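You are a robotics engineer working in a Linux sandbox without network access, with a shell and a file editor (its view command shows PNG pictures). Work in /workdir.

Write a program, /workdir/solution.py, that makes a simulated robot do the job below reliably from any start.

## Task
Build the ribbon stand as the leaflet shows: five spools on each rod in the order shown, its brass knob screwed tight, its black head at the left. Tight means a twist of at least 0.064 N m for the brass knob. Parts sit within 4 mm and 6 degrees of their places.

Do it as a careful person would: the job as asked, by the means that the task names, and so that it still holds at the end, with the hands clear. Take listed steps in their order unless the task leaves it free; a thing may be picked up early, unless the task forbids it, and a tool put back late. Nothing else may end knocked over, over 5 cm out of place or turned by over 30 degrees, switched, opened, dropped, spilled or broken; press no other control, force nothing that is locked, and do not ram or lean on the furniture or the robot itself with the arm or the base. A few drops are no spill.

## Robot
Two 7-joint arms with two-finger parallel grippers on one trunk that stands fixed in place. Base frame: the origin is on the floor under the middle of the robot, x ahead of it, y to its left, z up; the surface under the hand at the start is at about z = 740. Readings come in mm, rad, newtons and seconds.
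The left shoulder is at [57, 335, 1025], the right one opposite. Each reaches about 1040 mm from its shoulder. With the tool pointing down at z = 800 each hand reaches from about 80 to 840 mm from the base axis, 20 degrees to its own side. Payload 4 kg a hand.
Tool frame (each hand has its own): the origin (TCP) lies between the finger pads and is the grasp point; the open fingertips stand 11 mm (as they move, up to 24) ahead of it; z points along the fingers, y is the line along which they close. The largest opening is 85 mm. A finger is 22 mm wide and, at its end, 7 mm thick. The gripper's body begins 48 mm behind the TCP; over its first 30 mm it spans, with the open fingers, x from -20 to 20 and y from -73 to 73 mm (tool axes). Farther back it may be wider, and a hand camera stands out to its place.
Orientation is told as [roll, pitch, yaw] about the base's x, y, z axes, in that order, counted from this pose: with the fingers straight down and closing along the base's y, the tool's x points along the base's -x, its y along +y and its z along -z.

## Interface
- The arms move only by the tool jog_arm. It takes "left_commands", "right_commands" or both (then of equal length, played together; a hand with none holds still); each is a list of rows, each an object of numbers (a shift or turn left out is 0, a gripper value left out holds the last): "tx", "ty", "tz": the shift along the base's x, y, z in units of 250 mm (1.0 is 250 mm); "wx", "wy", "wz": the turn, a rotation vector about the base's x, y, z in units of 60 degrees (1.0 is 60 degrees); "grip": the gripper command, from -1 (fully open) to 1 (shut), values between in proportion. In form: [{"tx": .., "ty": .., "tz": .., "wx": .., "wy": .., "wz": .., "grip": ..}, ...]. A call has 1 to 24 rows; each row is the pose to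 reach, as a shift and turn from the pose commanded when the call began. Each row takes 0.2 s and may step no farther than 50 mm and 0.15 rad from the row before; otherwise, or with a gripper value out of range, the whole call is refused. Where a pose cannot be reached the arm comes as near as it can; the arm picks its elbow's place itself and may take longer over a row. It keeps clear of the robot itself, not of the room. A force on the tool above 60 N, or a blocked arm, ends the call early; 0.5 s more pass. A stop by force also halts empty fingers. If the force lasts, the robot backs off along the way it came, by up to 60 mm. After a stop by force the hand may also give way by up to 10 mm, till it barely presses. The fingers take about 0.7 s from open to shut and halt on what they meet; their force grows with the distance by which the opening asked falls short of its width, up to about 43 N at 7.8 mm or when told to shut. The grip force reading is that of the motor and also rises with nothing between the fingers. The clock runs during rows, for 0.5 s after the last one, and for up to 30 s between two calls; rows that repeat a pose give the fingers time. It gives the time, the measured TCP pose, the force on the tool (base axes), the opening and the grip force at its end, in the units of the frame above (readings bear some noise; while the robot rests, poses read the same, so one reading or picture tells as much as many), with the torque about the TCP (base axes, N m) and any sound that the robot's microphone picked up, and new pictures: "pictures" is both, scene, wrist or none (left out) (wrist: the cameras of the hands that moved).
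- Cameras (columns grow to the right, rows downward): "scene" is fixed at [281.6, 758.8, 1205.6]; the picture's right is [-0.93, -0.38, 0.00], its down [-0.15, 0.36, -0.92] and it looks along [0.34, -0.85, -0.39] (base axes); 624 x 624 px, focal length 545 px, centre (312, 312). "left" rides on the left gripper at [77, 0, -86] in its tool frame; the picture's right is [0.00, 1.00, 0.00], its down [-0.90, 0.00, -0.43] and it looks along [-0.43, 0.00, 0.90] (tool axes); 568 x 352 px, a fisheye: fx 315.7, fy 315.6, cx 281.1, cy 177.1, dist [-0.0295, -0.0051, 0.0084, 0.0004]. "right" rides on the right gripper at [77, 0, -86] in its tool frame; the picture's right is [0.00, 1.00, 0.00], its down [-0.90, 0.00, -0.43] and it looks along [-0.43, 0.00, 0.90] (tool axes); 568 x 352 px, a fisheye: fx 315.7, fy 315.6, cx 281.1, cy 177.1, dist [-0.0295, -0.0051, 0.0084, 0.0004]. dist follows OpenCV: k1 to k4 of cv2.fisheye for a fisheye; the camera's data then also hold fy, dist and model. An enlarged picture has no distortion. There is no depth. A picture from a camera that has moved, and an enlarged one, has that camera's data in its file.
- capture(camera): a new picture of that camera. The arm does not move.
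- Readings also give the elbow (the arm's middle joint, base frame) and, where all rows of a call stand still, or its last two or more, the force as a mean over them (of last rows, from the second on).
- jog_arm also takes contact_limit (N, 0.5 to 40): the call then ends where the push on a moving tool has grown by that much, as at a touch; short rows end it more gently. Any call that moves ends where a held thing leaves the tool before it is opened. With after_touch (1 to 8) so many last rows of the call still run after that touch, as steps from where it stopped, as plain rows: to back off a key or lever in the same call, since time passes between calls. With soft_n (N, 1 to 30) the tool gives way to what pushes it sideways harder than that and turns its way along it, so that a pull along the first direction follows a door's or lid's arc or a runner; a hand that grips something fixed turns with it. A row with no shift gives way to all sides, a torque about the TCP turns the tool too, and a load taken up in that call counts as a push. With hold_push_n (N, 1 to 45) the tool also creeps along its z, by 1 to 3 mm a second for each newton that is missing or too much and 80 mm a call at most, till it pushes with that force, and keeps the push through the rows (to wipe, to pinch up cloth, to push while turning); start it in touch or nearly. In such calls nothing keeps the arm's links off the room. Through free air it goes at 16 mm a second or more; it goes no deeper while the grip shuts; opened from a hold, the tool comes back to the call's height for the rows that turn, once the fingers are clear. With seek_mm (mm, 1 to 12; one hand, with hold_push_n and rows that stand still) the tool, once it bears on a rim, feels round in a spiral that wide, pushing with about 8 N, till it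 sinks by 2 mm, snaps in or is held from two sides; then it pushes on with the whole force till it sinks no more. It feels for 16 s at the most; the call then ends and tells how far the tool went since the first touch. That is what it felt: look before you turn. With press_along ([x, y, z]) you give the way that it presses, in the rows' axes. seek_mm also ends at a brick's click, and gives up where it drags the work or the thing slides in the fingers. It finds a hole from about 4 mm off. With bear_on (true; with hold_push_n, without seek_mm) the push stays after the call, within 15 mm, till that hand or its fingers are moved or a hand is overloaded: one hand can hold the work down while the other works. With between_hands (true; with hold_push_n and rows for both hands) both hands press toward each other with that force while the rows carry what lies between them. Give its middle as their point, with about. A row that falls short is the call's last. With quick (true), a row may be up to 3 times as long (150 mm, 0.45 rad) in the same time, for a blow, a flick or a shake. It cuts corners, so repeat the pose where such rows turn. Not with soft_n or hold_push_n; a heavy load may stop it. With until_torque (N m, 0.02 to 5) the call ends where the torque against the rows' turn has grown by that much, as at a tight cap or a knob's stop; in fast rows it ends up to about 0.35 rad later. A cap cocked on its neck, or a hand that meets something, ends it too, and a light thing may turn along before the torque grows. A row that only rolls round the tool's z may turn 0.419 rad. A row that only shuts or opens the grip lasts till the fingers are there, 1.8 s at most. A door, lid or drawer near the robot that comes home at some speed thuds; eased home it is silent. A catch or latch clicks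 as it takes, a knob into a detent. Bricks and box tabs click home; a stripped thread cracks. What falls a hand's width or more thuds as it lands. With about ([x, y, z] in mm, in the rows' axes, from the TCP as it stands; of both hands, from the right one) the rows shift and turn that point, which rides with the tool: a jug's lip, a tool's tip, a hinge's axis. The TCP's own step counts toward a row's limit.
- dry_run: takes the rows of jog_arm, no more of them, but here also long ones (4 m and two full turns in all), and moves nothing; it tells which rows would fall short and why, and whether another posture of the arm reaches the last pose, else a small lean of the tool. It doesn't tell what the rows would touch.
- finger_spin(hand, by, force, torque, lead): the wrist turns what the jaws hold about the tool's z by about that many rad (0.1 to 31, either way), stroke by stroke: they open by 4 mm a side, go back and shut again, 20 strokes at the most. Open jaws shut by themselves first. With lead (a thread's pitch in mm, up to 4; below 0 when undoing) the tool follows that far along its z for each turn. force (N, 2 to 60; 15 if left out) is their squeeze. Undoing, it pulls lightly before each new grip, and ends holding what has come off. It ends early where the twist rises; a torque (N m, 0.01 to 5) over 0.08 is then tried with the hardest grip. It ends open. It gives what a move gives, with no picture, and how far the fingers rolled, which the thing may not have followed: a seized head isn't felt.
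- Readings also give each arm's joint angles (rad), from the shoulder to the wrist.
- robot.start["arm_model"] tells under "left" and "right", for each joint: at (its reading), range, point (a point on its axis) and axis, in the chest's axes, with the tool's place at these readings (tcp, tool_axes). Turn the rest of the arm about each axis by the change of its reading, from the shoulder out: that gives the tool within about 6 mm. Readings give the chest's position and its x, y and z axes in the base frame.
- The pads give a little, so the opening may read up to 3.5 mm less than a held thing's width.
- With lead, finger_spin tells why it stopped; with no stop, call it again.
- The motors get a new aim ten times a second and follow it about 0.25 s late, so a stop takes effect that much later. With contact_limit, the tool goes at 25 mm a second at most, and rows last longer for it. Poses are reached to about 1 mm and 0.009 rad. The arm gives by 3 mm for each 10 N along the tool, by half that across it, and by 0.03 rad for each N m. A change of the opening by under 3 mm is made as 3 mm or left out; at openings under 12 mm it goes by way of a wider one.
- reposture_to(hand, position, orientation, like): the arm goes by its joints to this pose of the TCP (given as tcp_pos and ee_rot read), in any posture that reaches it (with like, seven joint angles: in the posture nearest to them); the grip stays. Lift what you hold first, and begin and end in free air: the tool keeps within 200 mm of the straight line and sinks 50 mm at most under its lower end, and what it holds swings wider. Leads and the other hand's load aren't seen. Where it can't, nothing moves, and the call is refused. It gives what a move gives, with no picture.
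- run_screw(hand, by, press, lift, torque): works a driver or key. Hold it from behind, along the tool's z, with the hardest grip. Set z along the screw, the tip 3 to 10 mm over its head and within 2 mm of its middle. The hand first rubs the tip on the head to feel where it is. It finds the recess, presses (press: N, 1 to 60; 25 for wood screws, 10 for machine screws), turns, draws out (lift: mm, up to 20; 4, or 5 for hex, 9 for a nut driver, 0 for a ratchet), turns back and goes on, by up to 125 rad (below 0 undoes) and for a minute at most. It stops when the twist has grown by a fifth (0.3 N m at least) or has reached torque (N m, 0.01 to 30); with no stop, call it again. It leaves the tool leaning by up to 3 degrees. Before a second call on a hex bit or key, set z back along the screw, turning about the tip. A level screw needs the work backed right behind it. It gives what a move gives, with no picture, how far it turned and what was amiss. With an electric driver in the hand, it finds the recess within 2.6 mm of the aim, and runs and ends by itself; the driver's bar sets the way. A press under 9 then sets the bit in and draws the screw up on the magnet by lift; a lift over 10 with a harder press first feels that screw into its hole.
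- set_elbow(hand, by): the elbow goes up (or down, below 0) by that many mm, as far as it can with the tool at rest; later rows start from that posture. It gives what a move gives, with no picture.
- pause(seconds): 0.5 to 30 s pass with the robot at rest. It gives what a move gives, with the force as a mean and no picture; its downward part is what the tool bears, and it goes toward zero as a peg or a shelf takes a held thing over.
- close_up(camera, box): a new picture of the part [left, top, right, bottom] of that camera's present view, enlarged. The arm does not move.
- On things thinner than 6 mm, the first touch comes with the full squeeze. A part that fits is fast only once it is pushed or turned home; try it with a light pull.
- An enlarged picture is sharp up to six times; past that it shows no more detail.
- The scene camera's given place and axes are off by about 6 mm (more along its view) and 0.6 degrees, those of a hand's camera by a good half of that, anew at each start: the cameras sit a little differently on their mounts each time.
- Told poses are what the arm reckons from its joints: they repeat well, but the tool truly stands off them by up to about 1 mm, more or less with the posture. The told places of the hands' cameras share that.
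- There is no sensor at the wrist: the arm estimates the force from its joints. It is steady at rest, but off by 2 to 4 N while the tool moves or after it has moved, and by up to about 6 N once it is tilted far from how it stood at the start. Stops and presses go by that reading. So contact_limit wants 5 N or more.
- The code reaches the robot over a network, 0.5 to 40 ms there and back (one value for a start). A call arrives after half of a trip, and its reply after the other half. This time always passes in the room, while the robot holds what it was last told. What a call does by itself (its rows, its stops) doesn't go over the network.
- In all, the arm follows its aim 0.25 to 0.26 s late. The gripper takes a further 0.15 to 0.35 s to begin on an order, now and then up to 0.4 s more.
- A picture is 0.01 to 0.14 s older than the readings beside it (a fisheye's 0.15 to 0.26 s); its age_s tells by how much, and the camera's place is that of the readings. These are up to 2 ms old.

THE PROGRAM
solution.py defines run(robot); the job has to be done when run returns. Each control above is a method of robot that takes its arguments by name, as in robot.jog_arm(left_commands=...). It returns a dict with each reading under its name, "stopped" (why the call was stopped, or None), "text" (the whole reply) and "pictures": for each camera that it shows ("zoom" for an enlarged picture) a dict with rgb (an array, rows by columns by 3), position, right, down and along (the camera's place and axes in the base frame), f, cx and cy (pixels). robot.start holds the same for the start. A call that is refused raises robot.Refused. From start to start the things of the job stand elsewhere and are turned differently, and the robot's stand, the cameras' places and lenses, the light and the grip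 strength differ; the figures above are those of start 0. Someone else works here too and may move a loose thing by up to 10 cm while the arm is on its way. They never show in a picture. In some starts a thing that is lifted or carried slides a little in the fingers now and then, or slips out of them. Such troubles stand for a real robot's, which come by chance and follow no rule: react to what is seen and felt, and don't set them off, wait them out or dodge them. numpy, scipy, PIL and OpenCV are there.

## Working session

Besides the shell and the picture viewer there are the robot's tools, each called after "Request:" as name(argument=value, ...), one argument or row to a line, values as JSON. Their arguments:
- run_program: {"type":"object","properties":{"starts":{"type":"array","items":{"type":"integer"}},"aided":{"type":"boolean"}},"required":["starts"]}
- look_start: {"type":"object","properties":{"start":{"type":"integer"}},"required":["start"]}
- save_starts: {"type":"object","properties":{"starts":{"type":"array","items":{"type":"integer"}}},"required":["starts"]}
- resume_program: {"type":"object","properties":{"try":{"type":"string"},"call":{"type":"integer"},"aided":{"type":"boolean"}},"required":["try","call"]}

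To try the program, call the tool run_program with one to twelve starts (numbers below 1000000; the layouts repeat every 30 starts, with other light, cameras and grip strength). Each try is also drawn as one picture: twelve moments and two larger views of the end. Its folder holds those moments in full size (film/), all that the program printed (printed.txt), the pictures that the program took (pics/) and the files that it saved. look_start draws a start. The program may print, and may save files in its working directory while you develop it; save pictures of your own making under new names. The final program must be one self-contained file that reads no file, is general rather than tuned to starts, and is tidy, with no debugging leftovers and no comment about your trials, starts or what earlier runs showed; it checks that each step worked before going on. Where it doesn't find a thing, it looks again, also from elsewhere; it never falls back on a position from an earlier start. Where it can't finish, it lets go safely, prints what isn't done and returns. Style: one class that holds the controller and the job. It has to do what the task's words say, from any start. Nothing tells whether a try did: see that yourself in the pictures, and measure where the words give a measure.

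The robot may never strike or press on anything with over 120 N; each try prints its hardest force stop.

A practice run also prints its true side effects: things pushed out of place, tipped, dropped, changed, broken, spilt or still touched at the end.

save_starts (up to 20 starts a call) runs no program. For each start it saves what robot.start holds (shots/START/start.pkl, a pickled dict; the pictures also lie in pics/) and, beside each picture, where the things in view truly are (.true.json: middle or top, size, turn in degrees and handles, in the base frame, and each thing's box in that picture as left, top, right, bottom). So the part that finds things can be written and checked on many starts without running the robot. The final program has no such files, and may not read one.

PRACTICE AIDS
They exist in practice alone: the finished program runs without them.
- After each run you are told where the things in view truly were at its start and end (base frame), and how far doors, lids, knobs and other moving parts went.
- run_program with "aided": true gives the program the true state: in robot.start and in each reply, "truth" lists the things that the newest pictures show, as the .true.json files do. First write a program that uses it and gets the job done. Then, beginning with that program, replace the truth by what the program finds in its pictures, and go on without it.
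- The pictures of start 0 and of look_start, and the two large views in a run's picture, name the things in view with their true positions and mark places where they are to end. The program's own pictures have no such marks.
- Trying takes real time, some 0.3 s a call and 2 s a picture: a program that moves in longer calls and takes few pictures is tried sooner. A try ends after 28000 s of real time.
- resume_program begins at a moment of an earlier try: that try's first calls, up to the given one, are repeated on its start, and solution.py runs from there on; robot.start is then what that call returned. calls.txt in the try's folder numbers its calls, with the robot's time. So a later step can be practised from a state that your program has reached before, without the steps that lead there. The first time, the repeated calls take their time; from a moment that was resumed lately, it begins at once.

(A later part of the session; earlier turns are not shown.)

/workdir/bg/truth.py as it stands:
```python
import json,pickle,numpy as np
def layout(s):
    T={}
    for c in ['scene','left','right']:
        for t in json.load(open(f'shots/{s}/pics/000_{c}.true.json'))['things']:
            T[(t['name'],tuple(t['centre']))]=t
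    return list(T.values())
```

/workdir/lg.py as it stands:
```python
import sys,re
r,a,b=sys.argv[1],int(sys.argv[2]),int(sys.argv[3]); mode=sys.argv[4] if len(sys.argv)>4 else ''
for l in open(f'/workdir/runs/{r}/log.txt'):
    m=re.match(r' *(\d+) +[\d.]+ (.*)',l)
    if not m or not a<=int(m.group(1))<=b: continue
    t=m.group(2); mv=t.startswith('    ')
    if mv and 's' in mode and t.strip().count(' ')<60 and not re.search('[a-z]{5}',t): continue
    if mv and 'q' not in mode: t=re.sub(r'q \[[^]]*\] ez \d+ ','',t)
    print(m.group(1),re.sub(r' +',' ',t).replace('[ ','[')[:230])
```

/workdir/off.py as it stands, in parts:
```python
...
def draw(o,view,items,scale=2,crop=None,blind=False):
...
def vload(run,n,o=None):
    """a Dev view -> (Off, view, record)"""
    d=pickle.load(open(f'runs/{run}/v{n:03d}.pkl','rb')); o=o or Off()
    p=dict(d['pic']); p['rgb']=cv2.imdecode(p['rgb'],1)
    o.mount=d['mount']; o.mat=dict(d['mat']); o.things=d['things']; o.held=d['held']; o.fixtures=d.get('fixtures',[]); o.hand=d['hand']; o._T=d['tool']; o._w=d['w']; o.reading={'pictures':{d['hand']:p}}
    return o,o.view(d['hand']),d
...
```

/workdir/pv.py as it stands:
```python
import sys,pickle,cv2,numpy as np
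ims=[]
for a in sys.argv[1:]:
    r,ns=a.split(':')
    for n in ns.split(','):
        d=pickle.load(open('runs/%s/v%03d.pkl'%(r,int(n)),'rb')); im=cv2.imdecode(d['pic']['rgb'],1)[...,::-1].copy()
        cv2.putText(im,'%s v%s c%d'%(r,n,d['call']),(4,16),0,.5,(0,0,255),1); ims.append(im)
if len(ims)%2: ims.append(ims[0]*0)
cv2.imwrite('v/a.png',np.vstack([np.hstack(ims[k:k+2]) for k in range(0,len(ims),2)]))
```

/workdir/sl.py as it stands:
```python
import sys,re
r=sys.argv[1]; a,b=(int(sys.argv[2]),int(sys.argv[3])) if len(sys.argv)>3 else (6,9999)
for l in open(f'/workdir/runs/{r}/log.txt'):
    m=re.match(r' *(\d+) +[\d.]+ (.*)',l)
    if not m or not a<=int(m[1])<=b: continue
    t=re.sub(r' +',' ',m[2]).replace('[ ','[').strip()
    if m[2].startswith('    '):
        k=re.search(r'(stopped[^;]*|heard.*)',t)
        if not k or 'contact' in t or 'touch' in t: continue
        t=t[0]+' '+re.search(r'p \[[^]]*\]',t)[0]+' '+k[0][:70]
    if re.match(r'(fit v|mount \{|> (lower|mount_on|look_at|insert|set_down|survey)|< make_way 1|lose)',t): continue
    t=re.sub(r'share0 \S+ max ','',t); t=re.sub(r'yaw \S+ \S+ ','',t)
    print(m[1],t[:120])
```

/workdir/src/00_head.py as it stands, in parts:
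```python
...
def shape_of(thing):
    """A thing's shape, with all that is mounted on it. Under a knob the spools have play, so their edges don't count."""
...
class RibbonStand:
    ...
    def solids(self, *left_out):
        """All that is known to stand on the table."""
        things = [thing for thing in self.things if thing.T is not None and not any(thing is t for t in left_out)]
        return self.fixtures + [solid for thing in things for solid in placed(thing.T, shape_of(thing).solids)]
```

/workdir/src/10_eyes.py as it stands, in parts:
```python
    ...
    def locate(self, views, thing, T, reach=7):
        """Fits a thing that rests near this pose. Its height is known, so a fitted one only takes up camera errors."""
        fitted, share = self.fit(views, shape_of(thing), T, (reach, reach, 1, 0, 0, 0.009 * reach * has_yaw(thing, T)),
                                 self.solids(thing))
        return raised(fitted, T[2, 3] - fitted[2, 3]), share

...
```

```bash
cd /workdir && python3 sl.py 035_start68 190 235 | cut -c1-170; cat > t39.py <<'E'
"""t39.py run:n:name ...: the thing as believed, drawn over the view"""
from off import *
import sys
ims=[]
for a in sys.argv[1:]:
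    run,n,name=a.split(':'); o,v,d=vload(run,int(n)); th=[t for t in o.things if t.name==name][0]
    T=th.T if th.T is not None else th.guesses[-1]; U,s=o.locate([v],th,T); print(a,round(s,2),np.round((U-T)[:3,3],1))
    im=draw(o,v,[(shape_of(th),U,o.solids(th))],scale=1); cv2.putText(im,a,(4,16),0,.5,(255,0,0),1); ims.append(im)
if len(ims)%2: ims.append(ims[0]*0)
cv2.imwrite('v/a.png',np.vstack([np.hstack(ims[k:k+2]) for k in range(0,len(ims),2)]))
E
python3 t39.py "041_start66:27:front rod" 041_start66:38:yellow "041_start66:52:front rod" 041_start66:63:green "041_start126:72:rear rod" "041_start199:71:rear rod" "035_start68:45:front rod" "035_start60:27:front rod"
```

```text
190 confirm v44 front rod +6 0.69 [1.1 -2.7 0. ] TRUTH [-0.4 -0.9 0. ] tilt 0.0 0
192 > wind 15
194 < wind 15.9
195 > knob_height front rod .
197 confirm v45 front rod +6 0.18
197 SETBACK the front rod isn't where it was
206 detect [('front rod', None, None)]
206 detect [('front rod', None, None), ('black', None, None), ('pink', None, None)]
212 detect [('front rod', [575, 165, 764], 0.1), ('black', [534, -391, 740], 1.0), ('pink', [580, -495, 740], 1.0)]
212 > tighten front rod
212 > make_way front rod .
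212 > take front rod left cost 1.49 tilt 88
214 confirm v55 front rod +6 0.79 [1.3 -0.1 0. ] TRUTH [0.2 -0.3 1.5] tilt 86.9 87
221 refit v56 front rod 3.1 0.92 [-0.9 -0.1 3. ] [0 0 -6] TRUTH [-0.8 -0.1 -1.1] tilt 0.5 0
222 refit v57 front rod 0.5 0.89 [0.5 -0.1 0. ] [0 0 -1] TRUTH [-0.7 -0.3 -0.3] tilt 0.5 1
225 < lower 0.7
227 confirm v58 front rod +6 0.66 [0.9 0.6 0. ] TRUTH [-0.1 0.6 0. ] tilt 0.0 0
229 confirm v59 front rod +6 0.64 [0. -0.1 0. ] TRUTH [-0.1 0.4 0. ] tilt 0.0 0
231 confirm v60 front rod +6 0.74 [-0.7 -0.8 0. ] TRUTH [-0.8 -0.3 0. ] tilt 0.0 0
233 > wind 15
235 < wind 15.0
041_start66:27:front rod 0.42 [ 0.7 -0.7  0. ]
041_start66:38:yellow 0.42 [ 0.1 -0.   0. ]
041_start66:52:front rod 0.31 [-0.4  0.2  0. ]
041_start66:63:green 0.38 [-0.  -0.1  0. ]
041_start126:72:rear rod 0.39 [0.  0.2 0. ]
041_start199:71:rear rod 0.42 [0.6 0.4 0. ]
035_start68:45:front rod 0.16 [-5.5  6.   0. ]
035_start60:27:front rod 0.72 [-0.7  0.1  0. ]
```

View /workdir/v/a.png

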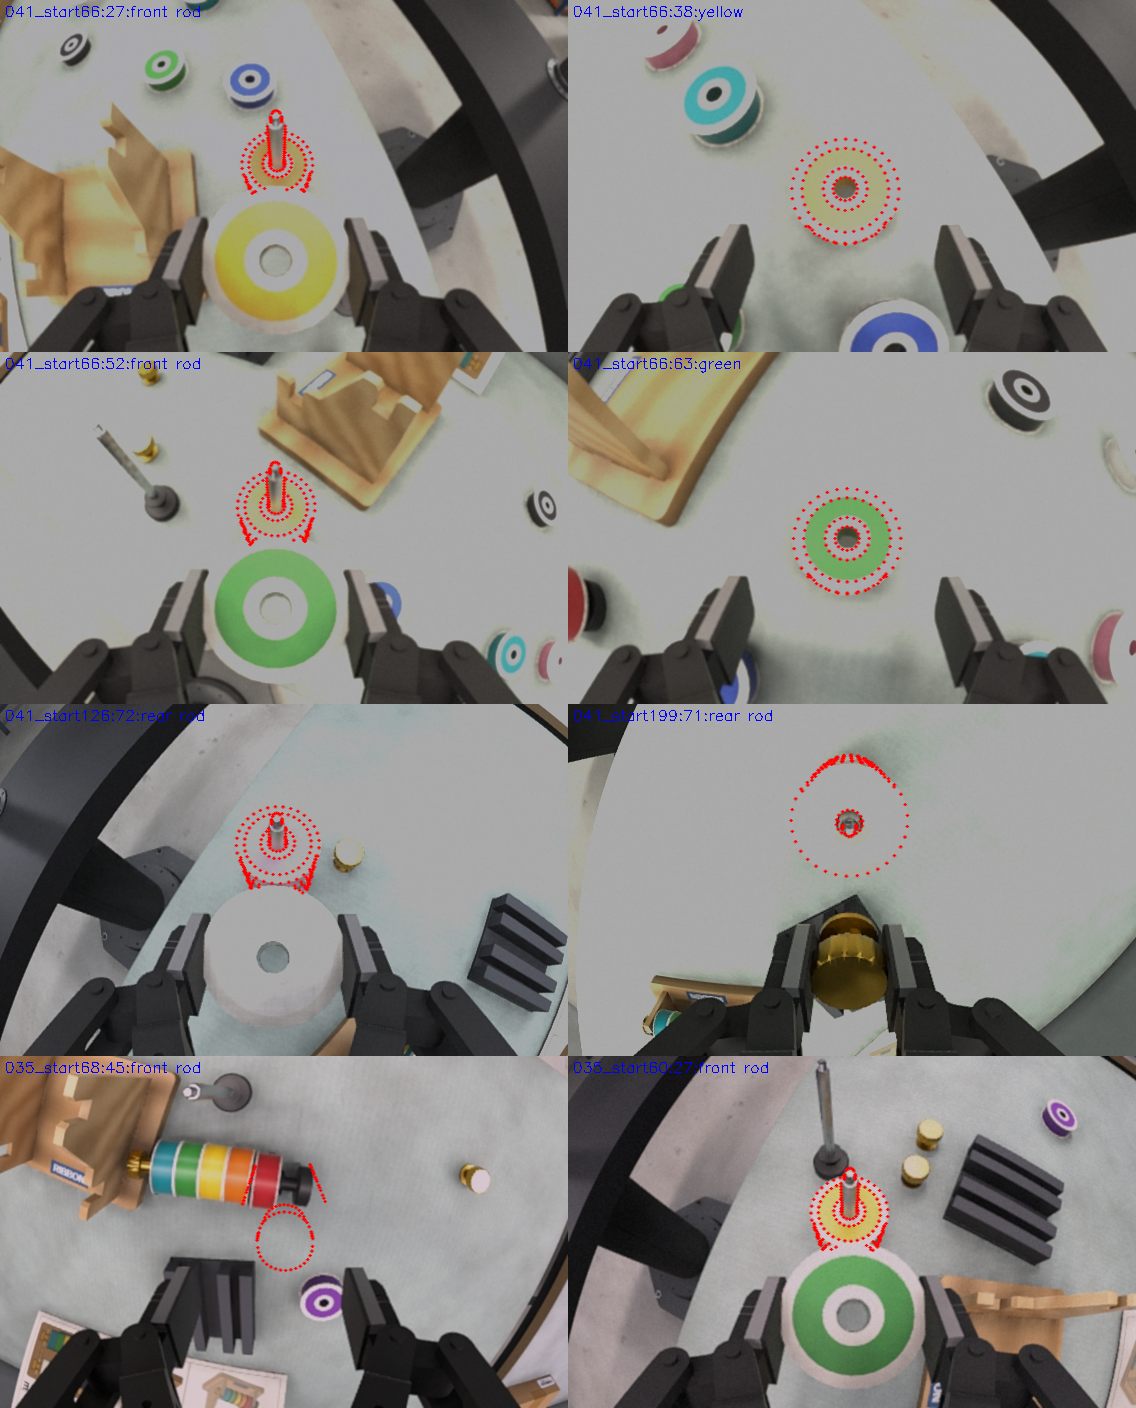

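```bash
cd /workdir && python3 lg.py 035_start68 176 198 | cut -c1-200; python3 pv.py 035_start68:41,42,43,44
```

```text
176  l n1 err [-0.7 0.4 -8.4] [-2 3 0] p [570 136 919] F [1.4, 0.7, 2.6] Tz 0.02 w 27.6 
176 < wind 15.0
177  l n1 err [-1.5 -0.3 -1.5] [5 6 -1] p [569 135 918] F [1.0, -0.9, 0.3] Tz -0.01 w 60.3 
178  l n24 err [0.9 0.7 -0.5] [-2 -4 2] p [570 136 920] F [-0.9, 1.8, 0.5] Tz 0.0 w 60.3 
178  confirm v42 front rod +6 share0 0.79 max 0.79 [0.5 -0.4 0. ] TRUTH [-1.1 -0.7 0. ] yaw 0.0 81.0 tilt 0.0 0
179  l n1 err [-0.2 -0. -0.8] [3 2 2] p [570 135 920] F [0.9, -0.2, -0.3] Tz 0.15 w 60.0 
180  l n1 err [-0.3 -0.4 0.7] [0 0 0] p [569 135 921] F [-0.3, 0.9, 0.1] Tz -0.02 w 27.9 
180 > wind 15
181  l n22 err [2. -0.5 -2.3] [-5 -13 -4] p [571 134 919] F [-0.7, 0.6, 15.7] Tz -0.06 w 27.9 
182  l n1 err [-1.2 0. -8. ] [1 1 -2] p [570 134 919] F [0.5, -1.0, 1.4] Tz 0.03 w 27.9 
182 < wind 15.7
183  l n1 err [-1.1 0.8 -2. ] [-2 9 0] p [569 135 917] F [0.1, 0.4, 0.9] Tz 0.03 w 60.3 
184  l n24 err [0.6 -0. -0.2] [6 -4 2] p [570 135 921] F [-1.3, -0.2, 0.0] Tz -0.02 w 60.3 
184  confirm v43 front rod +6 share0 0.70 max 0.70 [0.6 -0.5 0. ] TRUTH [-0.5 -0.2 0. ] yaw 0.0 80.0 tilt 0.0 0
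185  l n1 err [-0.7 -0.3 -0.3] [-5 2 2] p [570 134 921] F [-0.7, -0.3, 0.9] Tz -0.04 w 60.3 
186  l n1 err [0.1 0. 0.1] [1 1 0] p [570 134 921] F [-0.6, -0.2, 1.2] Tz -0.07 w 27.9 
186 > wind 15
187  l n22 err [2.7 -1.4 -2.1] [-1 -9 2] p [573 133 919] F [-1.1, 0.4, 16.4] Tz 0.04 w 27.9 
188  l n1 err [-1.1 0.2 -8.2] [0 2 -1] p [572 133 919] F [1.4, -0.8, 3.8] Tz -0.06 w 27.9 
188 < wind 16.4
189  l n1 err [0. 0. 0.] [0 0 0] p [572 133 919] F [0.2, -0.1, 0.1] Tz -0.03 w 60.3 
190  l n24 err [-1.2 0.9 -2.5] [9 -3 -3] p [569 136 918] F [-0.4, 0.9, -0.1] Tz -0.15 w 60.3 
190  confirm v44 front rod +6 share0 0.68 max 0.69 [1.1 -2.7 0. ] TRUTH [-0.4 -0.9 0. ] yaw 0.0 -106.0 tilt 0.0 0
191  l n1 err [-0.4 0.5 0.3] [-1 4 -1] p [571 133 921] F [-0.7, 0.8, -0.5] Tz -0.13 w 60.3 
192  l n1 err [0. 0.1 -0.1] [0 0 0] p [571 133 921] F [-0.9, 0.5, -0.2] Tz -0.13 w 27.6 
192 > wind 15
193  l n22 err [2.6 -1.7 -1.1] [-5 -12 6] p [574 131 920] F [-0.1, 1.0, 15.9] Tz 0.08 w 27.6 
194  l n1 err [-0.9 0.3 -8. ] [0 2 -2] p [573 131 920] F [1.5, -0.2, 4.6] Tz 0.06 w 27.6 
194 < wind 15.9
195  l n1 err [0. -0.4 0.6] [-2 0 0] p [573 131 921] F [-0.8, 0.9, 0.4] Tz -0.01 w 60.3 
195 > knob_height front rod .
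196  l n1 err [-0.1 0. -0.5] [0 0 0] p [573 131 920] F [-0.7, 0.9, 0.1] Tz -0.03 w 60.3 
197  l n5 err [-1.6 1.8 -3. ] [8 9 0] p [571 133 958] F [-0.1, -0.8, -1.4] Tz 0.03 w 60.3 
197  lose front rod [572. 132. 740.]
197  confirm v45 front rod +6 share0 0.16 max 0.18 
197 SETBACK the front rod isn't where it was
197 > look_at .
198  l n12 err [-0.2 -0.4 -0.5] [0 0 -1] p [565 130 970] F [1.3, 0.3, 1.1] Tz -0.02 w 85.2 
```

View /workdir/v/a.png

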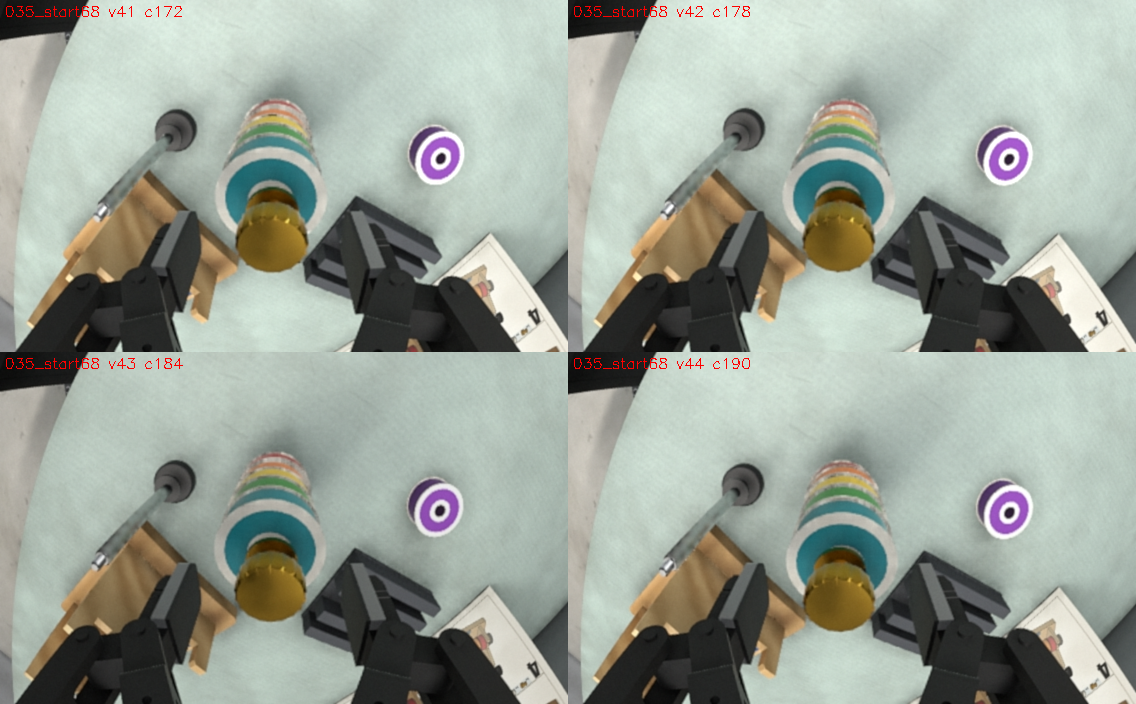

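```bash
cd /workdir && ls && wc -l src/* && cat build.py
```

```text
bg
build.py
cfg.py
cfg_res.py
col0.pkl
col1.pkl
core.py
dev.py
e1.py
e10.py
e11.py
e12.py
e13.py
e14.py
e15.py
e16.py
e2.py
e3.py
e4.py
e5.py
e6.py
e7.py
e8.py
e9.py
ed.py
ev.py
kin0.py
leaflets.pkl
lg.py
lib0.py
mont.py
off.py
pics
plotl.py
pv.py
qs.py
rect.py
res.py
runs
s1.py
shots
shp.py
sl.py
solution.py
src
src_v1
src_v2
src_v3
src_v4
src_v5
src_v6
src_v7
st.py
start0
t.py
t1.py
t10.py
t11.py
t12.py
t13.py
t14.py
t15.py
t16.py
t17.py
t18.py
t19.py
t2.py
t20.py
t21.py
t22.py
t23.py
t24.py
t25.py
t26.py
t27.py
t27.sh
t28.py
t29.py
t3.py
t30.py
t31.py
t32.py
t33.py
t34.py
t35.py
t36.py
t37.py
t38.py
t39.py
t4.py
t5.py
t6.py
t7.py
t8.py
t9.py
truth.py
tv.sh
tw.sh
twin.py
v
  537 src/00_head.py
  151 src/10_eyes.py
  184 src/12_find.py
  176 src/15_arms.py
  116 src/20_plan.py
  457 src/30_job.py
 1621 total
import glob,sys
src=''.join(open(f).read() for f in sorted(glob.glob('/workdir/src/*.py')))
open('/workdir/core.py','w').write(src)
if len(sys.argv)>1:
    open('/workdir/solution.py','w').write(src+''.join('\n\n'+open(f).read() for f in sys.argv[1:] if f!='final'))
```

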